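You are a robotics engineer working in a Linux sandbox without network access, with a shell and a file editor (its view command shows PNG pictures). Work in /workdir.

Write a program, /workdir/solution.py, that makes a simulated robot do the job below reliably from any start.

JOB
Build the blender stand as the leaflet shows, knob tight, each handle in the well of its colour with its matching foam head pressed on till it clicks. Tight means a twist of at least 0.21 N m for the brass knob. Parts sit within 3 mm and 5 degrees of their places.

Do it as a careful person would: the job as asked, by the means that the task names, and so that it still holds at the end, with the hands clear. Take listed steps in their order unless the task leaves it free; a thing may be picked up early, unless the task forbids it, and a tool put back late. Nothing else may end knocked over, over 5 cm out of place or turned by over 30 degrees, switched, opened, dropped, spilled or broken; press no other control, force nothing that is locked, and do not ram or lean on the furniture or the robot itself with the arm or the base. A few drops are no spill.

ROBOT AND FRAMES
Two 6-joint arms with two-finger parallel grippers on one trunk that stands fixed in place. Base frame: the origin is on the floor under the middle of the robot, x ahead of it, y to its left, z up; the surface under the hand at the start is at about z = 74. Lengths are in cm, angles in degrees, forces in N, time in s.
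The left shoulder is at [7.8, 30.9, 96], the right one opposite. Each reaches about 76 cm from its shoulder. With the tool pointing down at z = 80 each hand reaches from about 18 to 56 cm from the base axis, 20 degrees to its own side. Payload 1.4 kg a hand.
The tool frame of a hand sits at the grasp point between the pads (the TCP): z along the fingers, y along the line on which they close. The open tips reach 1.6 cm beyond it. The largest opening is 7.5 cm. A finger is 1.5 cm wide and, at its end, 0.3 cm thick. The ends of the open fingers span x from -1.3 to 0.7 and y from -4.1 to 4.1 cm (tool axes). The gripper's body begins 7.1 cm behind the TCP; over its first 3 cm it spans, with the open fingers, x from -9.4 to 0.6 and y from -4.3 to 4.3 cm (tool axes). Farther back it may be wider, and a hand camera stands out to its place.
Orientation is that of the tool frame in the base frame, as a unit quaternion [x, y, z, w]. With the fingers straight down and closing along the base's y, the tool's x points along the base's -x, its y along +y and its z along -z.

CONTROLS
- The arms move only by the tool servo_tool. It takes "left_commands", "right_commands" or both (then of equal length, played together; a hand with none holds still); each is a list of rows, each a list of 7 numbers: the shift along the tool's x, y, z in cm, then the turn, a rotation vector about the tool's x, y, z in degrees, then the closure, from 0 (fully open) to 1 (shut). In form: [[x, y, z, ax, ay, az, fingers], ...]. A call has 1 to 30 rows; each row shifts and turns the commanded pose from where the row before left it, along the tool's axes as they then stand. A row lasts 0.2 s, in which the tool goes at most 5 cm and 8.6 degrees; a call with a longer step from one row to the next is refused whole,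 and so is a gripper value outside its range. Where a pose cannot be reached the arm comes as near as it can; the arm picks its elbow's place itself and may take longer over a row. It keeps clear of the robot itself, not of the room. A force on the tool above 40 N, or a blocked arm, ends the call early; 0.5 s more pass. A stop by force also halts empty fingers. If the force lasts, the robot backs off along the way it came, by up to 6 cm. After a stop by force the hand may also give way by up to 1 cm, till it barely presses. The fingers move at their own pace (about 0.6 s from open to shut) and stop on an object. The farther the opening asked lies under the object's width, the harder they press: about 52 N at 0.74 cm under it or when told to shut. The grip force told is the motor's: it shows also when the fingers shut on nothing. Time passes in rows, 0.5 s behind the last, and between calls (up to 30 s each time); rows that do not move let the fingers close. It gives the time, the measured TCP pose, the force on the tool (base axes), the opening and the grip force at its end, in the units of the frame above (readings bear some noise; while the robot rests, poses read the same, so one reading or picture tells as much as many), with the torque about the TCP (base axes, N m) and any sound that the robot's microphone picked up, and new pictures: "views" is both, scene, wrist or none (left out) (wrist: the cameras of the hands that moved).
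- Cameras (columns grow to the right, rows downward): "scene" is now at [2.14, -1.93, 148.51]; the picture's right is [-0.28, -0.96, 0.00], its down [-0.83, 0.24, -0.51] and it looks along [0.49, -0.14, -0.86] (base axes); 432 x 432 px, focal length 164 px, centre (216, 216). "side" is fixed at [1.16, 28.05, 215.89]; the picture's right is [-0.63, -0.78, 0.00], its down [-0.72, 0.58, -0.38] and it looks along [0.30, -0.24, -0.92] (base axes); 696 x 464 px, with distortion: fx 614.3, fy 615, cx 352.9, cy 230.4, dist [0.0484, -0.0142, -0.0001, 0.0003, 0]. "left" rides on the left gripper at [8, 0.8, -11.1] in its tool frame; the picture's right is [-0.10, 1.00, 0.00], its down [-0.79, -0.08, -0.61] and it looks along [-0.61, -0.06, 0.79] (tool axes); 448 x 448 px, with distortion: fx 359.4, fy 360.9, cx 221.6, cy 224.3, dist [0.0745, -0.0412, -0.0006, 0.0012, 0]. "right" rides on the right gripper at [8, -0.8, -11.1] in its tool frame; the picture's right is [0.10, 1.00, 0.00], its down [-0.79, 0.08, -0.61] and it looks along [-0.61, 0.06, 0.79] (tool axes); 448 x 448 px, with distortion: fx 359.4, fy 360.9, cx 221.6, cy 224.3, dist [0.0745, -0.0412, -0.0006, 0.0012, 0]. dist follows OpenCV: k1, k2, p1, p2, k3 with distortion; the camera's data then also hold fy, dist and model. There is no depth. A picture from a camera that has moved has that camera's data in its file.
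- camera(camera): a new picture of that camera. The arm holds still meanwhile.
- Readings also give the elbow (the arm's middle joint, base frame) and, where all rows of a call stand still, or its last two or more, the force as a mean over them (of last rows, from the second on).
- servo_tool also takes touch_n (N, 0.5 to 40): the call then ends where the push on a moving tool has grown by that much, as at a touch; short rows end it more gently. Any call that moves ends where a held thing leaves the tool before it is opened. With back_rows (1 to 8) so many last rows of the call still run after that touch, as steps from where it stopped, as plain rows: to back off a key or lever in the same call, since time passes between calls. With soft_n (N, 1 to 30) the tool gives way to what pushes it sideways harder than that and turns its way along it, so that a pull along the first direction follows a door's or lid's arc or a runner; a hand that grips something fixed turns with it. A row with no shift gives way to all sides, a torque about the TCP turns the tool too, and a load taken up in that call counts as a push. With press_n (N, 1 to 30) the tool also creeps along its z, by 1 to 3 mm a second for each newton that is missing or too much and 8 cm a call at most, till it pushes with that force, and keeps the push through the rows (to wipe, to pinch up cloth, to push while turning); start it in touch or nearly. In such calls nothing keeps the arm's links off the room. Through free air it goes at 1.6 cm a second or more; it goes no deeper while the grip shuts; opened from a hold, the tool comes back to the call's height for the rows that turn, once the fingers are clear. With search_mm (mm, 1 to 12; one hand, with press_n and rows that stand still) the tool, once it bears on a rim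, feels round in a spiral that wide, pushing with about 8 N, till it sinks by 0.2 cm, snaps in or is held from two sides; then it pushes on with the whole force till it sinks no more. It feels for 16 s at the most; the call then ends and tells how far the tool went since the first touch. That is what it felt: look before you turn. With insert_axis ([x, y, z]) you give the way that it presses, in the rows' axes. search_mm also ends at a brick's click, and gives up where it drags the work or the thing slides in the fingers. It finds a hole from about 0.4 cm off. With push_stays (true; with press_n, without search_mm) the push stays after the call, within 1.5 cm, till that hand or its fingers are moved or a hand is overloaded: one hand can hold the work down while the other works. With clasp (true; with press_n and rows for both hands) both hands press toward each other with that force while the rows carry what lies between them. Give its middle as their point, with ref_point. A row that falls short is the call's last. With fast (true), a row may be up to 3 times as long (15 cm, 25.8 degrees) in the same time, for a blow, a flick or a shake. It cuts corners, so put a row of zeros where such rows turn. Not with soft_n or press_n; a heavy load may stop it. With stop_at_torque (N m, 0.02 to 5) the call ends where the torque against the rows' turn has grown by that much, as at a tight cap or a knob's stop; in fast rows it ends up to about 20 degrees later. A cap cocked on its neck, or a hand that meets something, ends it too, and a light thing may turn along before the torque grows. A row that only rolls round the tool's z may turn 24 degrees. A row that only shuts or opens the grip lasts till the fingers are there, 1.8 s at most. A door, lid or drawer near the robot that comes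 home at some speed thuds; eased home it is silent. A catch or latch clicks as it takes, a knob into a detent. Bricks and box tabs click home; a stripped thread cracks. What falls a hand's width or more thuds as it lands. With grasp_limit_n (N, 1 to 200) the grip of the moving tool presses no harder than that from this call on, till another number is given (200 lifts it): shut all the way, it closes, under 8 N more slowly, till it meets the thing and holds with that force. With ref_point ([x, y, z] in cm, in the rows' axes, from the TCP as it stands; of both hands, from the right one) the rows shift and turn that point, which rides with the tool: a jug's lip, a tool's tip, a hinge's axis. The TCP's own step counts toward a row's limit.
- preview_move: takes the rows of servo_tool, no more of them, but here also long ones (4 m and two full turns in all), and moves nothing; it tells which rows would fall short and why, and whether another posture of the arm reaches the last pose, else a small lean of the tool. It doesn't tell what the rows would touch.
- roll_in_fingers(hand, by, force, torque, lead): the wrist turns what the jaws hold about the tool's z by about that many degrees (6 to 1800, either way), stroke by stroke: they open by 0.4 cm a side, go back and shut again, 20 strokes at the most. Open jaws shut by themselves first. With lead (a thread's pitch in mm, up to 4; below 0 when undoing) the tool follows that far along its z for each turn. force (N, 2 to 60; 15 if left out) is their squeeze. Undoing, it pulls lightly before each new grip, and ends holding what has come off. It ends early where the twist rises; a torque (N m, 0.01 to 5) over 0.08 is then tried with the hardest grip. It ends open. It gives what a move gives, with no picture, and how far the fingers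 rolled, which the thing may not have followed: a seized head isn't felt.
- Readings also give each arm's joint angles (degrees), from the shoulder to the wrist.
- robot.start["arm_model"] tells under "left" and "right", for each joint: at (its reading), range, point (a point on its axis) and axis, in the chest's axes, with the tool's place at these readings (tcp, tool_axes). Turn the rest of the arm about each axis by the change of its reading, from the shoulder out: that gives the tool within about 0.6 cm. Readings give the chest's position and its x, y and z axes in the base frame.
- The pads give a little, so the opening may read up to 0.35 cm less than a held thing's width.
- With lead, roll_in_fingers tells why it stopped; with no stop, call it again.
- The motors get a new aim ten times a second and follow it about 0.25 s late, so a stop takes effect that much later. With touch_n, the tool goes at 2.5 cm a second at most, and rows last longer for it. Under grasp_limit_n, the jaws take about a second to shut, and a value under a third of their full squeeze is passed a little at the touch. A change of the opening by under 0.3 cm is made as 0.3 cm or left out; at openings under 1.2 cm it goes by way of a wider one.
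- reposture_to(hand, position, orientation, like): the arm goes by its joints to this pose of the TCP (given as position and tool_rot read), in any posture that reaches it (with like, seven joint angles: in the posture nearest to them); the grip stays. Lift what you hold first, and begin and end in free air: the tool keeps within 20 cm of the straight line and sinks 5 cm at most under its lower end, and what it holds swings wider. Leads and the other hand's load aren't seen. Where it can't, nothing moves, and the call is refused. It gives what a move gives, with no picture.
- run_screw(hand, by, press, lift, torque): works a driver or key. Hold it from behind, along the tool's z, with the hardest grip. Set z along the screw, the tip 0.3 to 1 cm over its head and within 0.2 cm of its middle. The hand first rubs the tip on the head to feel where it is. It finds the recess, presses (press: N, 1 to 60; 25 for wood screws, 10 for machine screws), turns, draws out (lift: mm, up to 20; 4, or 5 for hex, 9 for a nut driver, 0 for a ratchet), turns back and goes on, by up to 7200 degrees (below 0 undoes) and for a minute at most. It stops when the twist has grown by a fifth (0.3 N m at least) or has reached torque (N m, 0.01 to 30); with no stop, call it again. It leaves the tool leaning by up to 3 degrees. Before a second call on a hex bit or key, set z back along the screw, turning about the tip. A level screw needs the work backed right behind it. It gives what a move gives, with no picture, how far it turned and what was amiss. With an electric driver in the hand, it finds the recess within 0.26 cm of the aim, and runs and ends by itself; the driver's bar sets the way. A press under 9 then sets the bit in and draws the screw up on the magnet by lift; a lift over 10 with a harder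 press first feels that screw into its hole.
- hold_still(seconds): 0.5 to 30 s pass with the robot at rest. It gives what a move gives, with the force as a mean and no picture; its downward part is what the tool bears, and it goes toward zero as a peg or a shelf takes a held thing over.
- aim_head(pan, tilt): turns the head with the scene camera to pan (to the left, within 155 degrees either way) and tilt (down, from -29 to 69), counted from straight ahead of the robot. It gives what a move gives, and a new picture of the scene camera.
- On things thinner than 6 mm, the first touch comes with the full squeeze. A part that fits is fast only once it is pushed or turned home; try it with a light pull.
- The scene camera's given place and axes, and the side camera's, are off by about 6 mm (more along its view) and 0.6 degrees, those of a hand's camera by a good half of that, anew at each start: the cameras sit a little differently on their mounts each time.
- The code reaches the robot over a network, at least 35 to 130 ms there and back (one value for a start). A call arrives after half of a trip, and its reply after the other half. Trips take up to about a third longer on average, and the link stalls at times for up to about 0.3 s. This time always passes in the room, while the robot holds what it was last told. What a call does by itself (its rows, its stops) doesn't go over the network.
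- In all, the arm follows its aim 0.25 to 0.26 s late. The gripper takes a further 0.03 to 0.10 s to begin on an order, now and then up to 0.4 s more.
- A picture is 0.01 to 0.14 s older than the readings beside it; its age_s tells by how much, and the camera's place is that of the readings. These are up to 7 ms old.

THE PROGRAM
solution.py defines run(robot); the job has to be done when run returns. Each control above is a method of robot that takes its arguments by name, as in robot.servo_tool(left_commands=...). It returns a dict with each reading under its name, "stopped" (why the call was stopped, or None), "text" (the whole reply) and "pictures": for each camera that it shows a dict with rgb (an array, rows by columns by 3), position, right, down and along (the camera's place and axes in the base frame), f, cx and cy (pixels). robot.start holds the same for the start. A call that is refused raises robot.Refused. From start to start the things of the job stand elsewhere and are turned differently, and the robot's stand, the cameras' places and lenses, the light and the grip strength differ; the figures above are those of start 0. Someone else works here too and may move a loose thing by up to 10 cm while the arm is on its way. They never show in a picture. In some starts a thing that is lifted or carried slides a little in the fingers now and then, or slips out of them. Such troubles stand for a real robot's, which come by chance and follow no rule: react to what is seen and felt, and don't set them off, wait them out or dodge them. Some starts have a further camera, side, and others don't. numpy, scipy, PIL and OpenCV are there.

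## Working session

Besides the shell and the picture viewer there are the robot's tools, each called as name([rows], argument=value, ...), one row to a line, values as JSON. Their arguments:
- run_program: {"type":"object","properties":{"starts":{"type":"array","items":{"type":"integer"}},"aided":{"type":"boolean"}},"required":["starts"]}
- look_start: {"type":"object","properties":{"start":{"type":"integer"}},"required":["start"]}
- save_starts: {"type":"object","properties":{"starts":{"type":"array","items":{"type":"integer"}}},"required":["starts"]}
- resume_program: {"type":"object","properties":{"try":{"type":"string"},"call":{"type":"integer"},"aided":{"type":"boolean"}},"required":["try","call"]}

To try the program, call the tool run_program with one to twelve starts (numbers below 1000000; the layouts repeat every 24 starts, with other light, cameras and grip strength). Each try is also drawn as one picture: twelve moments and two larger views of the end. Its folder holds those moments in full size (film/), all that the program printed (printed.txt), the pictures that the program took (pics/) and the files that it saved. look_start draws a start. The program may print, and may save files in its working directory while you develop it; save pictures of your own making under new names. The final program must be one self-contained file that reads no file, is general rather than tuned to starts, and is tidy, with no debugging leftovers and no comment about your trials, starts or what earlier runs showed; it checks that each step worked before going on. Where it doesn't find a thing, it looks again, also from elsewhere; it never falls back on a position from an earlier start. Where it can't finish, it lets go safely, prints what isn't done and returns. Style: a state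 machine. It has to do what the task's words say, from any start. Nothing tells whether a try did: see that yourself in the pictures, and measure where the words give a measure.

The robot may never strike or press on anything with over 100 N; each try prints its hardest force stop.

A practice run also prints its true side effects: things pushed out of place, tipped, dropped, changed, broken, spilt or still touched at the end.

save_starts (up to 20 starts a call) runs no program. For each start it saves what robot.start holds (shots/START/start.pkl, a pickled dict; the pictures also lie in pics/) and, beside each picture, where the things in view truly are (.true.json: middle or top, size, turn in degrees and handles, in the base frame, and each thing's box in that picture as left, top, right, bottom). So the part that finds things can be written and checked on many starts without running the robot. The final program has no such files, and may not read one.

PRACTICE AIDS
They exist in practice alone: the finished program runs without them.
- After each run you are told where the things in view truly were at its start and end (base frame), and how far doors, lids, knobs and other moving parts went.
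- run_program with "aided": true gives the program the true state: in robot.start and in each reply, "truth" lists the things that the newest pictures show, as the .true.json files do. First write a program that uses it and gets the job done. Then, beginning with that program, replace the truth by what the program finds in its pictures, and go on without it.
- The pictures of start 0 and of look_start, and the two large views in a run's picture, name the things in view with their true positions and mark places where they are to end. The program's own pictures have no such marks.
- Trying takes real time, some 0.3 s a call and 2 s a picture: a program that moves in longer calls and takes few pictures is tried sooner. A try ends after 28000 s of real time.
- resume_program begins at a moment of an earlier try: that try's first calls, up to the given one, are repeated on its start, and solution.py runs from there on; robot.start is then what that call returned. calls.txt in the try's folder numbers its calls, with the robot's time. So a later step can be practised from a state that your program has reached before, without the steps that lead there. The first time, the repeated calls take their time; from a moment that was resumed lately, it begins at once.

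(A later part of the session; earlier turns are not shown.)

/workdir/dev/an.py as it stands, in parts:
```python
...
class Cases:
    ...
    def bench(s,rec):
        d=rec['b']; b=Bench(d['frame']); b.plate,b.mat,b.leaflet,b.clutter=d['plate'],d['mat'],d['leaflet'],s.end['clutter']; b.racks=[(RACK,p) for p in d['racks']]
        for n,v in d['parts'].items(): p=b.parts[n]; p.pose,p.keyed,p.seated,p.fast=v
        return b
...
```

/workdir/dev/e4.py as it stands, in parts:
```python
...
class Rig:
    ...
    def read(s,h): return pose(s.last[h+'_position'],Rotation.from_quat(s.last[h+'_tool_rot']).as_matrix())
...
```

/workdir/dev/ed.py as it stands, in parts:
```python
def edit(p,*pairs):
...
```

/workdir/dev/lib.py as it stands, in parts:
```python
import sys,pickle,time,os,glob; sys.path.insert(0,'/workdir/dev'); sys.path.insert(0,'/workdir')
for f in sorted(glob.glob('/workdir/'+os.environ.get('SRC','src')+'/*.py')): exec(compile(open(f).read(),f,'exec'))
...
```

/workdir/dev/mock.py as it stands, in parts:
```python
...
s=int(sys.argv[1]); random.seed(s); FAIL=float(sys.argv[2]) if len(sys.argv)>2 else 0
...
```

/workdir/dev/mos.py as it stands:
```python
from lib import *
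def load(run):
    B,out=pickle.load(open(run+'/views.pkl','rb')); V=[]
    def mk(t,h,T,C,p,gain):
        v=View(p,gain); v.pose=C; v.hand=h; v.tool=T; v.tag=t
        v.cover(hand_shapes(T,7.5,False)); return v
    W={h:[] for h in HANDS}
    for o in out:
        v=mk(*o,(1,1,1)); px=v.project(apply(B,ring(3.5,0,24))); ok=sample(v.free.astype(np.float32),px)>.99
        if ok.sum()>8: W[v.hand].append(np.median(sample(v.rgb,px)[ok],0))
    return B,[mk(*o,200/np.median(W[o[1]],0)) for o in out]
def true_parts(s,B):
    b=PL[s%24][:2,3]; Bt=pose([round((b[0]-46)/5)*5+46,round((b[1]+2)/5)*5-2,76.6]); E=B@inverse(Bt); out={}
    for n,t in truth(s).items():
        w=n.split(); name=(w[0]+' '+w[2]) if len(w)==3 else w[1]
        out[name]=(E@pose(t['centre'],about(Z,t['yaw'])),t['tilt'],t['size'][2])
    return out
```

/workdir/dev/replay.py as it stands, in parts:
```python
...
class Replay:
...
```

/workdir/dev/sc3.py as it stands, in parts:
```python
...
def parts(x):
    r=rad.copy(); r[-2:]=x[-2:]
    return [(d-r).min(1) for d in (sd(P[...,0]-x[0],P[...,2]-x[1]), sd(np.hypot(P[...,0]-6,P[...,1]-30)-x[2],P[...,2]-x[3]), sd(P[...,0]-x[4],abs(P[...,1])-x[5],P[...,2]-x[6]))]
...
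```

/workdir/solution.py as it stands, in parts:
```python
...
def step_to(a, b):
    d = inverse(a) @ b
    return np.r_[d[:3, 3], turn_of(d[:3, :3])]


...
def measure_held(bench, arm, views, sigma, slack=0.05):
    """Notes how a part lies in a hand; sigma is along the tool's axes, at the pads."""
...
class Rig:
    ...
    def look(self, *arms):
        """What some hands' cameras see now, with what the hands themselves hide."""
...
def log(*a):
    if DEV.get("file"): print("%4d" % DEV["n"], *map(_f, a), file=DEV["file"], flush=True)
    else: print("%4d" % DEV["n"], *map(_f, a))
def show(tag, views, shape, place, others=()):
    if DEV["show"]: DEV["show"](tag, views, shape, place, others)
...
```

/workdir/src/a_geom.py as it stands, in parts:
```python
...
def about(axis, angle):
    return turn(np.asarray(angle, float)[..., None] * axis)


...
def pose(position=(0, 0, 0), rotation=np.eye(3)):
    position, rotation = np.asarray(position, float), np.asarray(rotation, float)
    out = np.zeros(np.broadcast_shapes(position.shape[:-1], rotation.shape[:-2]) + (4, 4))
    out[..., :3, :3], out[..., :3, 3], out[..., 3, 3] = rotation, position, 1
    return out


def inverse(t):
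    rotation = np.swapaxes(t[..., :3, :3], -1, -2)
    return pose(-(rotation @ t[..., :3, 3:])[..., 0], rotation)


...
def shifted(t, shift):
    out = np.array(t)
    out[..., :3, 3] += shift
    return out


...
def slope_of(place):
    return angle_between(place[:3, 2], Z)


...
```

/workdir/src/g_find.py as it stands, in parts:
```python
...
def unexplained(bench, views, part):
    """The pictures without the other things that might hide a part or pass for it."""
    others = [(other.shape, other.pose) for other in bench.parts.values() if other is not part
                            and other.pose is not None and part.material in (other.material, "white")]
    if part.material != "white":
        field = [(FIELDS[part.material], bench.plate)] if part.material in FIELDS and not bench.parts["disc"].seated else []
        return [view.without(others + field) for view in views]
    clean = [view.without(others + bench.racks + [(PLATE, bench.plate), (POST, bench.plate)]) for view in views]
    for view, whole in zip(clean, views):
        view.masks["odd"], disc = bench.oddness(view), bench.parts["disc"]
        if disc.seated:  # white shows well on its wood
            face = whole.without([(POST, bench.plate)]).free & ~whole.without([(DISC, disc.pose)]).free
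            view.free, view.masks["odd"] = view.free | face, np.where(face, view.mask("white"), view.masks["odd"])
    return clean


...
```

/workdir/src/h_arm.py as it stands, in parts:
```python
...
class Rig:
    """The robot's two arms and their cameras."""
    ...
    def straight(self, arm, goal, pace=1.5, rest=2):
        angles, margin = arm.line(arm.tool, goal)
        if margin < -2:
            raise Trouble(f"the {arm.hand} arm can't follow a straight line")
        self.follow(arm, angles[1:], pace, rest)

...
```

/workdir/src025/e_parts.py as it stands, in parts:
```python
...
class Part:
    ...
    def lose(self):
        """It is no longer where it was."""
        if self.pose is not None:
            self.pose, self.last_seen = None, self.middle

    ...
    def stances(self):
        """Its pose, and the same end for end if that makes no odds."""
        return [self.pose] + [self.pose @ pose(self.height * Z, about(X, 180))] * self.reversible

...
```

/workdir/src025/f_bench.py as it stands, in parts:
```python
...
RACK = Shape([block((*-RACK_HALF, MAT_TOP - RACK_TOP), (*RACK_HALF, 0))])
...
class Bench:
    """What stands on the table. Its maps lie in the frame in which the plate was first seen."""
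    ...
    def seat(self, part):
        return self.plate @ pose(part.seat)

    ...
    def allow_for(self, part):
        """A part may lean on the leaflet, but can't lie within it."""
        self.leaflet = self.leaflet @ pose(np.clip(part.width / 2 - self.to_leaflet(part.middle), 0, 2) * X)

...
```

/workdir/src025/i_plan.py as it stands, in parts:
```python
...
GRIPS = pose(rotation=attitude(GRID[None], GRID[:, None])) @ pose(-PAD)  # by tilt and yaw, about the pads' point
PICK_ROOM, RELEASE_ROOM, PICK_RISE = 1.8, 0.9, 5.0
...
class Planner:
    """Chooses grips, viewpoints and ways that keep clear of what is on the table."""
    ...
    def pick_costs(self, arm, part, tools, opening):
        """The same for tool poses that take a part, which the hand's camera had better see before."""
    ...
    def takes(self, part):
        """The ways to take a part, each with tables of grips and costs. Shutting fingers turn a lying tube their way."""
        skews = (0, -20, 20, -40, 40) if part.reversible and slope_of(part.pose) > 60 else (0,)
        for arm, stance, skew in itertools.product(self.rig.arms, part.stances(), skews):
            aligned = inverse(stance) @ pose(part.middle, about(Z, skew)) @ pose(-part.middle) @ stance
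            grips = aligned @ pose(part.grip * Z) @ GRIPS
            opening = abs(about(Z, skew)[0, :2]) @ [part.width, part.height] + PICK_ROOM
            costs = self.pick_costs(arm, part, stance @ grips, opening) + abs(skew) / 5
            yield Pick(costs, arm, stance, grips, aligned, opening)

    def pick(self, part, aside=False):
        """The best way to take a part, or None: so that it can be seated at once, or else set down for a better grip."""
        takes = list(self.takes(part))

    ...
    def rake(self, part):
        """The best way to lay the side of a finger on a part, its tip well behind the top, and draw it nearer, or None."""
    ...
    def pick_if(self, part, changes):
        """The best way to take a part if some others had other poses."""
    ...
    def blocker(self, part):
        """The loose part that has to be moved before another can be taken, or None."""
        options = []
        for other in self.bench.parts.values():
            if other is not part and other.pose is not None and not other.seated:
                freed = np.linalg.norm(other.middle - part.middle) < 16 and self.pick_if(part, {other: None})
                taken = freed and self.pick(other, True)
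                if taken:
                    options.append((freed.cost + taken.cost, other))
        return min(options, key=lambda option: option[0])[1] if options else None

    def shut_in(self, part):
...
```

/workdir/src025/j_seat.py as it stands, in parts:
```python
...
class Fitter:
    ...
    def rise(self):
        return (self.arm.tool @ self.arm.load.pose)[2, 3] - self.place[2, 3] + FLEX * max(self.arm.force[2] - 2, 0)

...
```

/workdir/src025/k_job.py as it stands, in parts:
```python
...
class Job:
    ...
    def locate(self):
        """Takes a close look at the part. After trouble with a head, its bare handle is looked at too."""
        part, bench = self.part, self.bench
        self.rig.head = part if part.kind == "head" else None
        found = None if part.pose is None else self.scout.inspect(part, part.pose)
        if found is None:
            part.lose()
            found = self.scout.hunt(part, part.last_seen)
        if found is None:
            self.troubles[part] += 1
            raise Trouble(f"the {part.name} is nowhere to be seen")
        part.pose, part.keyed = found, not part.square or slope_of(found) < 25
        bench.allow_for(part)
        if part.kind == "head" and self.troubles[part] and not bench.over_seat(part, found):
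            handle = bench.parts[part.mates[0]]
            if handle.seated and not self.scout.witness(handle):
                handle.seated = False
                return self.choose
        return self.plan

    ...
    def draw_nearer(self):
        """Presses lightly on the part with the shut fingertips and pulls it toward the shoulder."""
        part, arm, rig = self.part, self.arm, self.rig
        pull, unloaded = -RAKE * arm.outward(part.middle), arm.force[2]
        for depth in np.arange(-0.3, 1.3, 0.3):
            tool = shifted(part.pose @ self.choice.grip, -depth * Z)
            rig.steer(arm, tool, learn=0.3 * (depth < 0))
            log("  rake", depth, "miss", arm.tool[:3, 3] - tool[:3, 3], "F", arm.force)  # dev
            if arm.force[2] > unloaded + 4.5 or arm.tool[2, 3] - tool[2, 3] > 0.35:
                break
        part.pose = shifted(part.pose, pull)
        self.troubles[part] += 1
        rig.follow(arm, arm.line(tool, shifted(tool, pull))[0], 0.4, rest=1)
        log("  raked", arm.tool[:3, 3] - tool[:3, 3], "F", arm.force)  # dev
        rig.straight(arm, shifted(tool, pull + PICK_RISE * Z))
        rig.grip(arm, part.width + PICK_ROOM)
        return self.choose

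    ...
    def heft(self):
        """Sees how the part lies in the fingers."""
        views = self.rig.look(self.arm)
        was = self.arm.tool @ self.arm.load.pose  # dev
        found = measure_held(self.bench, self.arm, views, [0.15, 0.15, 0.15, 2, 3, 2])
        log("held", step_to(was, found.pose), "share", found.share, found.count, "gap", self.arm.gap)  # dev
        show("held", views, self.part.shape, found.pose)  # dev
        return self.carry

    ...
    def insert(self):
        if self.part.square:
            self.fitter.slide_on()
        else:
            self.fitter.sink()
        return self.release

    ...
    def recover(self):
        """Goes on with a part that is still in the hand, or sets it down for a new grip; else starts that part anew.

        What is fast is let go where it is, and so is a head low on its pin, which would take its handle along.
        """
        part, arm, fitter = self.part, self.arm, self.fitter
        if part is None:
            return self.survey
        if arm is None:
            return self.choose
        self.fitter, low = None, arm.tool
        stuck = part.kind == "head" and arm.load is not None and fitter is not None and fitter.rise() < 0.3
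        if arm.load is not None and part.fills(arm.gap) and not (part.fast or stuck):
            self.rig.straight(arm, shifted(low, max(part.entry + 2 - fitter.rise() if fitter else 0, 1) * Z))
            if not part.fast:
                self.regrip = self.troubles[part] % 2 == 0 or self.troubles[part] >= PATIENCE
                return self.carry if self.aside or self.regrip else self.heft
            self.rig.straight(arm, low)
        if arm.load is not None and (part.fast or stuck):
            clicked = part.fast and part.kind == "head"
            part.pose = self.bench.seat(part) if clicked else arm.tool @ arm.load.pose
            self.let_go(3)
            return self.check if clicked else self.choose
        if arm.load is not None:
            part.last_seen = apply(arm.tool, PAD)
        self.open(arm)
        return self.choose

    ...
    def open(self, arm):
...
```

```bash
cd /workdir/dev; python3 - <<'E'
import sys; sys.path.insert(0,'/workdir/dev')
from ed import edit
edit('i_plan.py','''        """The loose part that has to be moved before another can be taken, or None."""
        options = []
        for other in self.bench.parts.values():
            if other is not part and other.pose is not None and not other.seated:
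                freed = np.linalg.norm(other.middle - part.middle) < 16 and self.pick_if(part, {other: None})
                taken = freed and self.pick(other, True)
                if taken:
                    options.append((freed.cost + taken.cost, other))
        return min(options, key=lambda option: option[0])[1] if options else None
''','''        """A loose part that has to be moved, alone or with one more, before another can be taken, or None."""
        near = [other for other in self.bench.parts.values() if other is not part and other.pose is not None
                and not other.seated and np.linalg.norm(other.middle - part.middle) < 18]
        for count in (1, 2) if self.pick_if(part, dict.fromkeys(near)) else ():
            options = []
            for group in itertools.combinations(near, count):
                freed = self.pick_if(part, dict.fromkeys(group))
                options += [(freed.cost + taken.cost, other) for other in group
                            for taken in [freed and self.pick(other, True)] if taken]
            if options:
                return min(options, key=lambda option: option[0])[1]
        return None
''')
edit('k_job.py','''        part.pose = shifted(part.pose, pull)
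        self.troubles[part] += 1
''','''        part.lose()
        self.troubles[part] += 1
''','''            self.rig.straight(arm, shifted(low, max(part.entry + 2 - fitter.rise() if fitter else 0, 1) * Z))
''','''            if fitter:
                self.rig.straight(arm, shifted(low, max(part.entry + 2 - fitter.rise(), 1) * Z))
''')
edit('g_find.py','''    others = [(other.shape, other.pose) for other in bench.parts.values() if other is not part
                            and other.pose''','''    others = [(other.shape, other.pose) for other in bench.parts.values() if other is not part
              and other.pose''')
E
cat > t68.py <<'E'
"""pick/blocker chain for a part on a saved bench, with the stand built up to it and the part's pose jittered"""
from sv import *
import lib
class R: pass
run,name=sys.argv[1:3]; d=pickle.load(open('/workdir/sv/%s.bench'%run,'rb')); rng=np.random.default_rng(1)
for trial in range(int(sys.argv[3])):
    r=R(); r.start=Replay('/workdir/runs/'+run).start; rig=Rig(r); b=Bench(d['plate'])
    for k in ('mat','leaflet','clutter'): setattr(b,k,d[k])
    b.racks=[(RACK,p) for p in d['racks']]
    for n,p in b.parts.items(): p.pose=d['poses'][n]
    part=b.parts[name]
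    for p in b.parts.values():
        if p.step<part.step: p.pose=b.seat(p); p.seated=True
    m=part.middle; part.pose=pose(m+rng.normal(size=3)*[.4,.4,.05],about(Z,rng.normal()*8))@pose(-m)@part.pose; part.keyed=False; b.allow_for(part)
    P=Planner(rig,b); out=[]; t0=time.time()
    for _ in range(4):
        c=P.pick(part)
        if c: out.append('pick %.0f'%c.cost); break
        bl=P.blocker(part)
        if not bl: k=P.rake(part); out.append('RAKE %s'%(k and round(k.cost))); break
        out.append(bl.name); bl.pose=None
    print(run,part.middle,out,'%.0fs'%(time.time()-t0),flush=True)
E
export OMP_NUM_THREADS=1; (timeout 200 python3 t68.py 029_start110 sleeve 8 > /tmp/a.txt 2>&1; timeout 100 python3 mock.py 10 2>&1 | tail -3 >> /tmp/a.txt) & timeout 200 python3 t68.py 023_start86 sleeve 8; timeout 100 python3 mock.py 3 2>&1 | tail -3; wait; cat /tmp/a.txt
```

```text
023_start86 [67.43  1.8  75.03] ['knob', 'teal handle', 'pick 22'] 24s
023_start86 [67.66  1.65 74.99] ['RAKE None'] 4s
023_start86 [67.44  1.59 75.01] ['RAKE None'] 4s
023_start86 [67.    1.41 74.99] ['RAKE None'] 4s
023_start86 [67.31  1.36 74.97] ['knob', 'teal handle', 'pick 22'] 21s
023_start86 [67.3   1.36 75.08] ['RAKE None'] 4s
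023_start86 [66.21  0.72 75.  ] ['knob', 'teal handle', 'pick 23'] 21s
023_start86 [67.38  1.56 75.12] ['knob', 'teal handle', 'pick 21'] 22s
The stand is built.
sim 1804.4000000001377 calls 1124 cpu 29.90406632423401
029_start110 [67.43  1.75 75.08] ['knob', 'teal handle', 'pick 23'] 23s
029_start110 [67.65  1.6  75.04] ['RAKE None'] 4s
029_start110 [67.44  1.54 75.07] ['RAKE None'] 4s
029_start110 [67.    1.35 75.04] ['RAKE None'] 4s
029_start110 [67.31  1.3  75.03] ['knob', 'teal handle', 'pick 22'] 20s
029_start110 [67.29  1.31 75.13] ['RAKE None'] 4s
029_start110 [66.21  0.66 75.06] ['knob', 'teal handle', 'pick 23'] 20s
029_start110 [67.38  1.51 75.17] ['knob', 'pick 31'] 11s
The stand is built.
sim 1749.0000000001344 calls 1063 cpu 31.20478391647339
```

```bash
cd /workdir/dev; python3 - <<'E'
import sys; sys.path.insert(0,'/workdir/dev')
from ed import edit
edit('i_plan.py','''        """The ways to take a part, each with tables of grips and costs. Shutting fingers turn a lying tube their way."""
        skews = (0, -20, 20, -40, 40) if part.reversible and slope_of(part.pose) > 60 else (0,)
        for arm, stance, skew in itertools.product(self.rig.arms, part.stances(), skews):
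            aligned = inverse(stance) @ pose(part.middle, about(Z, skew)) @ pose(-part.middle) @ stance
            grips = aligned @ pose(part.grip * Z) @ GRIPS
            opening = abs(about(Z, skew)[0, :2]) @ [part.width, part.height] + PICK_ROOM
            costs = self.pick_costs(arm, part, stance @ grips, opening) + abs(skew) / 5
''','''        """The ways to take a part, each with tables of grips and costs.

        A lying tube may also be taken near its end, or askew: the shutting fingers turn it their way.
        """
        lying = part.reversible and slope_of(part.pose) > 60
        skews, heights = (range(-40, 41, 10), (part.grip, part.height - 0.8)) if lying else ((0,), (part.grip,))
        for arm, stance, skew, height in itertools.product(self.rig.arms, part.stances(), skews, heights):
            aligned = inverse(stance) @ pose(part.middle, about(Z, skew)) @ pose(-part.middle) @ stance
            grips = aligned @ pose(height * Z) @ GRIPS
            opening = abs(about(Z, skew)[0, :2]) @ [part.width, 2 * height - part.height + 2.8] + PICK_ROOM
            costs = self.pick_costs(arm, part, stance @ grips, opening) + abs(skew) / 5 + 5 * (height - part.grip)
''')
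edit('i_plan.py','''[part.width, 2 * height - part.height + 2.8]''','''[part.width, part.height]''')
E
sed -i 's/^    for _ in range(4):$/    if os.environ.get("EARLY"):\n        for p in b.parts.values():\n            if p.seated: p.seated=False; p.pose=d["poses"][p.name]\n    for _ in range(4):/; s/c=P.pick(part)$/c=P.pick(part,bool(os.environ.get("EARLY")))/' t68.py
export OMP_NUM_THREADS=1; (EARLY=1 timeout 280 python3 t68.py 023_start86 sleeve 8 > /tmp/a.txt 2>&1) & timeout 280 python3 t68.py 023_start86 sleeve 8; wait; echo early; cat /tmp/a.txt
```

```text
023_start86 [67.43  1.8  75.03] ['teal handle', 'pick 24'] 17s
023_start86 [67.66  1.65 74.99] ['RAKE None'] 6s
023_start86 [67.44  1.59 75.01] ['teal handle', 'pick 26'] 17s
023_start86 [67.    1.41 74.99] ['teal handle', 'pick 27'] 17s
023_start86 [67.31  1.36 74.97] ['knob', 'teal handle', 'pick 22'] 32s
023_start86 [67.3   1.36 75.08] ['teal handle', 'pick 29'] 16s
023_start86 [66.21  0.72 75.  ] ['teal handle', 'pick 30'] 17s
023_start86 [67.38  1.56 75.12] ['teal handle', 'pick 23'] 18s
early
023_start86 [67.43  1.8  75.03] ['teal handle', 'pick 24'] 17s
023_start86 [67.66  1.65 74.99] ['RAKE 8'] 6s
023_start86 [67.44  1.59 75.01] ['teal handle', 'pick 26'] 16s
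023_start86 [67.    1.41 74.99] ['teal handle', 'pick 27'] 16s
023_start86 [67.31  1.36 74.97] ['knob', 'teal handle', 'pick 22'] 31s
023_start86 [67.3   1.36 75.08] ['teal handle', 'pick 29'] 16s
023_start86 [66.21  0.72 75.  ] ['teal handle', 'pick 25'] 17s
023_start86 [67.38  1.56 75.12] ['teal handle', 'pick 21'] 17s
```

```bash
cd /workdir; cat build.py; export OMP_NUM_THREADS=1; cd dev; (timeout 200 python3 mock.py 18 2>&1 | tail -3 > /tmp/a.txt) & timeout 200 python3 mock.py 7 0.02 2>&1 | tail -4; wait; cat /tmp/a.txt; cd ..; rm -rf src030; cp -r src src030; python3 build.py final; wc -l solution.py; grep -n "dev\b\|log(\|show(\|SKIP\|STOP\b\|open(\"\|pickle\|traceback\|INJECT" solution.py; awk 'length>130' solution.py | wc -l; python3 - <<'E'
import ast,builtins,re
src=open('/workdir/solution.py').read(); t=ast.parse(src)
names=[n.id for n in ast.walk(t) if isinstance(n,ast.Name) and isinstance(n.ctx,ast.Load)]+[n.attr for n in ast.walk(t) if isinstance(n,ast.Attribute) and isinstance(n.ctx,ast.Load)]
defs=[n.name for n in ast.walk(t) if isinstance(n,(ast.FunctionDef,ast.ClassDef))]+[n.id for s in t.body if isinstance(s,ast.Assign) for n in ast.walk(s) if isinstance(n,ast.Name) and isinstance(n.ctx,ast.Store)]
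print('unused defs',sorted(set(d for d in defs if d not in names and not d.startswith('__'))))
g={}; exec(compile(src,'s','exec'),g)
for f in ast.walk(t):
    if isinstance(f,ast.FunctionDef):
        st={n.id for n in ast.walk(f) if isinstance(n,ast.Name) and isinstance(n.ctx,ast.Store)}; ld={n.id for n in ast.walk(f) if isinstance(n,ast.Name) and isinstance(n.ctx,ast.Load)}
        u=st-ld-{'_'}
        if u: print('unused local',f.name,u)
import symtable
def walk(s):
    for y in s.get_symbols():
        if y.is_global() and y.is_referenced() and y.get_name() not in g and not hasattr(builtins,y.get_name()): print('undefined',s.get_name(),y.get_name())
    for c in s.get_children(): walk(c)
walk(symtable.symtable(src,'s','exec'))
print([n.name for s in t.body if isinstance(s,(ast.Import,ast.ImportFrom)) for n in s.names if (n.asname or n.name) not in names])
E
```

```text
import sys,glob,re
# build.py final | build.py dev [extra python lines...]
src=''.join(open(f).read() for f in sorted(glob.glob('/workdir/src/*.py')))
if sys.argv[1]=='final': out=''.join(l for l in src.splitlines(True) if not l.rstrip().endswith('# dev'))
else: out=src+'\nSKIP,STOP,LAX=(),None,False\n'+open('/workdir/dev/tail.py').read()+'\n'+'\n'.join(open(a).read() if a.endswith('.py') else a for a in sys.argv[2:])+'\n'
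compile(out,'solution.py','exec'); open('/workdir/solution.py','w').write(out); print(len(out.splitlines()),'lines')
The stand is built.
sim 1735.8000000001302 calls 1071 cpu 30.22835350036621
The stand is built.
sim 1728.8000000001314 calls 1054 cpu 30.34383273124695
2556 lines
2556 solution.py
866:                odd += region * ramp(abs(np.log((value + 50) / (usual + 50.0))), 0.05, 0.25)
968:        step = np.log((sample(value, view.project(rim - gap * outward)) + 0.08) / (sample(value, outside) + 0.08))
0
unused defs []
unused local heft {'found'}
undefined top side
undefined top sections
undefined top z
undefined top heel
undefined top thick
undefined top x
undefined top y
undefined top r
undefined top xs
undefined top c
undefined top half
[]
```

```bash
cd /workdir/dev; python3 - <<'E'
import sys; sys.path.insert(0,'/workdir/dev')
from ed import edit
edit('k_job.py','''        views = self.rig.look(self.arm)
        was = self.arm.tool @ self.arm.load.pose  # dev
        found = measure_held(self.bench, self.arm, views, [0.15, 0.15, 0.15, 2, 3, 2])
        log("held", step_to(was, found.pose), "share", found.share, found.count, "gap", self.arm.gap)  # dev
        show("held", views, self.part.shape, found.pose)  # dev
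''','''        measure_held(self.bench, self.arm, self.rig.look(self.arm), [0.15, 0.15, 0.15, 2, 3, 2])
''')
E
OMP_NUM_THREADS=1 timeout 200 python3 mock.py 3 2>&1 | tail -2; cd ..; rm -rf src030; cp -r src src030; python3 build.py final; cp solution.py final030.py; grep -n "#" solution.py | grep -v "# ---" | cut -c1-170
```

```text
The stand is built.
sim 1804.4000000001377 calls 1124 cpu 28.580339431762695
2555 lines
200:COLOURS = ("teal", "blue", "purple", "pink", "red", "orange", "yellow", "green")  # the wells, counter-clockwise
201:MATERIALS = {  # hue, its spread, least and most saturation
273:        if kind.startswith("faint "):  # a patch of a few pixels, blurred into the white round it
534:PAD, FINGERTIP = 1.1 * Z, 1.6 * Z  # parts are held by the first of these points
656:        self.seated = self.fast = False  # seen in its seat; screwed or snapped on, so that it must not be lifted
746:BAR_FRONT, BAR_TOP = 16.5, 85.5  # the robot's own front bar
922:SURE = 0.72  # a likeness that leaves no doubt
1103:        if disc.seated:  # white shows well on its wood
1128:UNANCHORED = 4.0  # pixels that a picture may be off if only the arm's joints tell where it was taken
1242:    if not (part.square and part.keyed):  # its spin can't be seen
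1265:PLAY = np.array([0.04, 0.25, 0.1, 0.5, 0.42, 0.5])  # how far friction keeps each joint behind its aim
1266:BACKLASH = np.array([0.11, 0, 0, 0, 0, 0])  # how far a link trails its motor; the arm's weight takes it up but in the yaw
1267:TAKE_UP = np.array([10, 2, 2, 2, 2, 2])  # how briskly the aim takes up both when a joint turns back
1268:STIFFNESS = np.array([400, 400, 400, 20, 20, 20])  # N m per radian
1270:LINK = 5.0  # the radius of the forearm and the wrist
1271:Load = namedtuple("Load", "part pose")  # a part in a hand, with its pose in the tool's frame
1289:        self.claims = []  # joint angles that it is about to take, and that the other arm has to keep clear of
1405:        self.head = None  # the foam head that is being worked on, to which a snap or a pop belongs
1552:TRAVEL_HEIGHT = 85.5  # above everything that stands loose on the table
1553:SIGHT_ANGLE = 19.0  # from the tool's axis to the middle of what its camera sees past the fingers
1556:GRIPS = pose(rotation=attitude(GRID[None], GRID[:, None])) @ pose(-PAD)  # by tilt and yaw, about the pads' point
1558:RAKE = 4.5  # how far a part that is out of reach is drawn nearer
1559:DETOUR = 6.0  # the cost of setting a part down and taking it anew
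1560:# pose is the part's; grip and aligned lie in its frame: the tool's pose, and its own once the fingers have shut
1848:# places to look at, in the plate's frame on an arm's own side: x, y, distance, slope of the view, its turn outward
1999:FLEX = 0.022  # cm that the hand gives, unseen by the joints, for each newton
2000:WELL_MOUTH = 0.7  # how high above its seat a handle stands if it misses its well
2001:PITCH, TIGHT = 0.1, 0.35  # of the stud: cm a turn, and the twist in N m to which the knob is turned
2003:         (1.4, -1, 3), (-1.4, -1, -3))  # where to try a mouth: ahead, to the left (in steps of PECK) and twisted
2170:        self.drags = [0.1]  # the twist that the joints' friction feigns
2250:PATIENCE = 11  # troubles and detours with one part before it is given up
2260:        self.aside, self.shut_in = False, []  # whether the part is only to be set down elsewhere; others that are
2261:        self.regrip = False  # whether the part is to be set down and taken anew
2550:            except Stopped:  # a jolt as the part comes free halts the fingers
```

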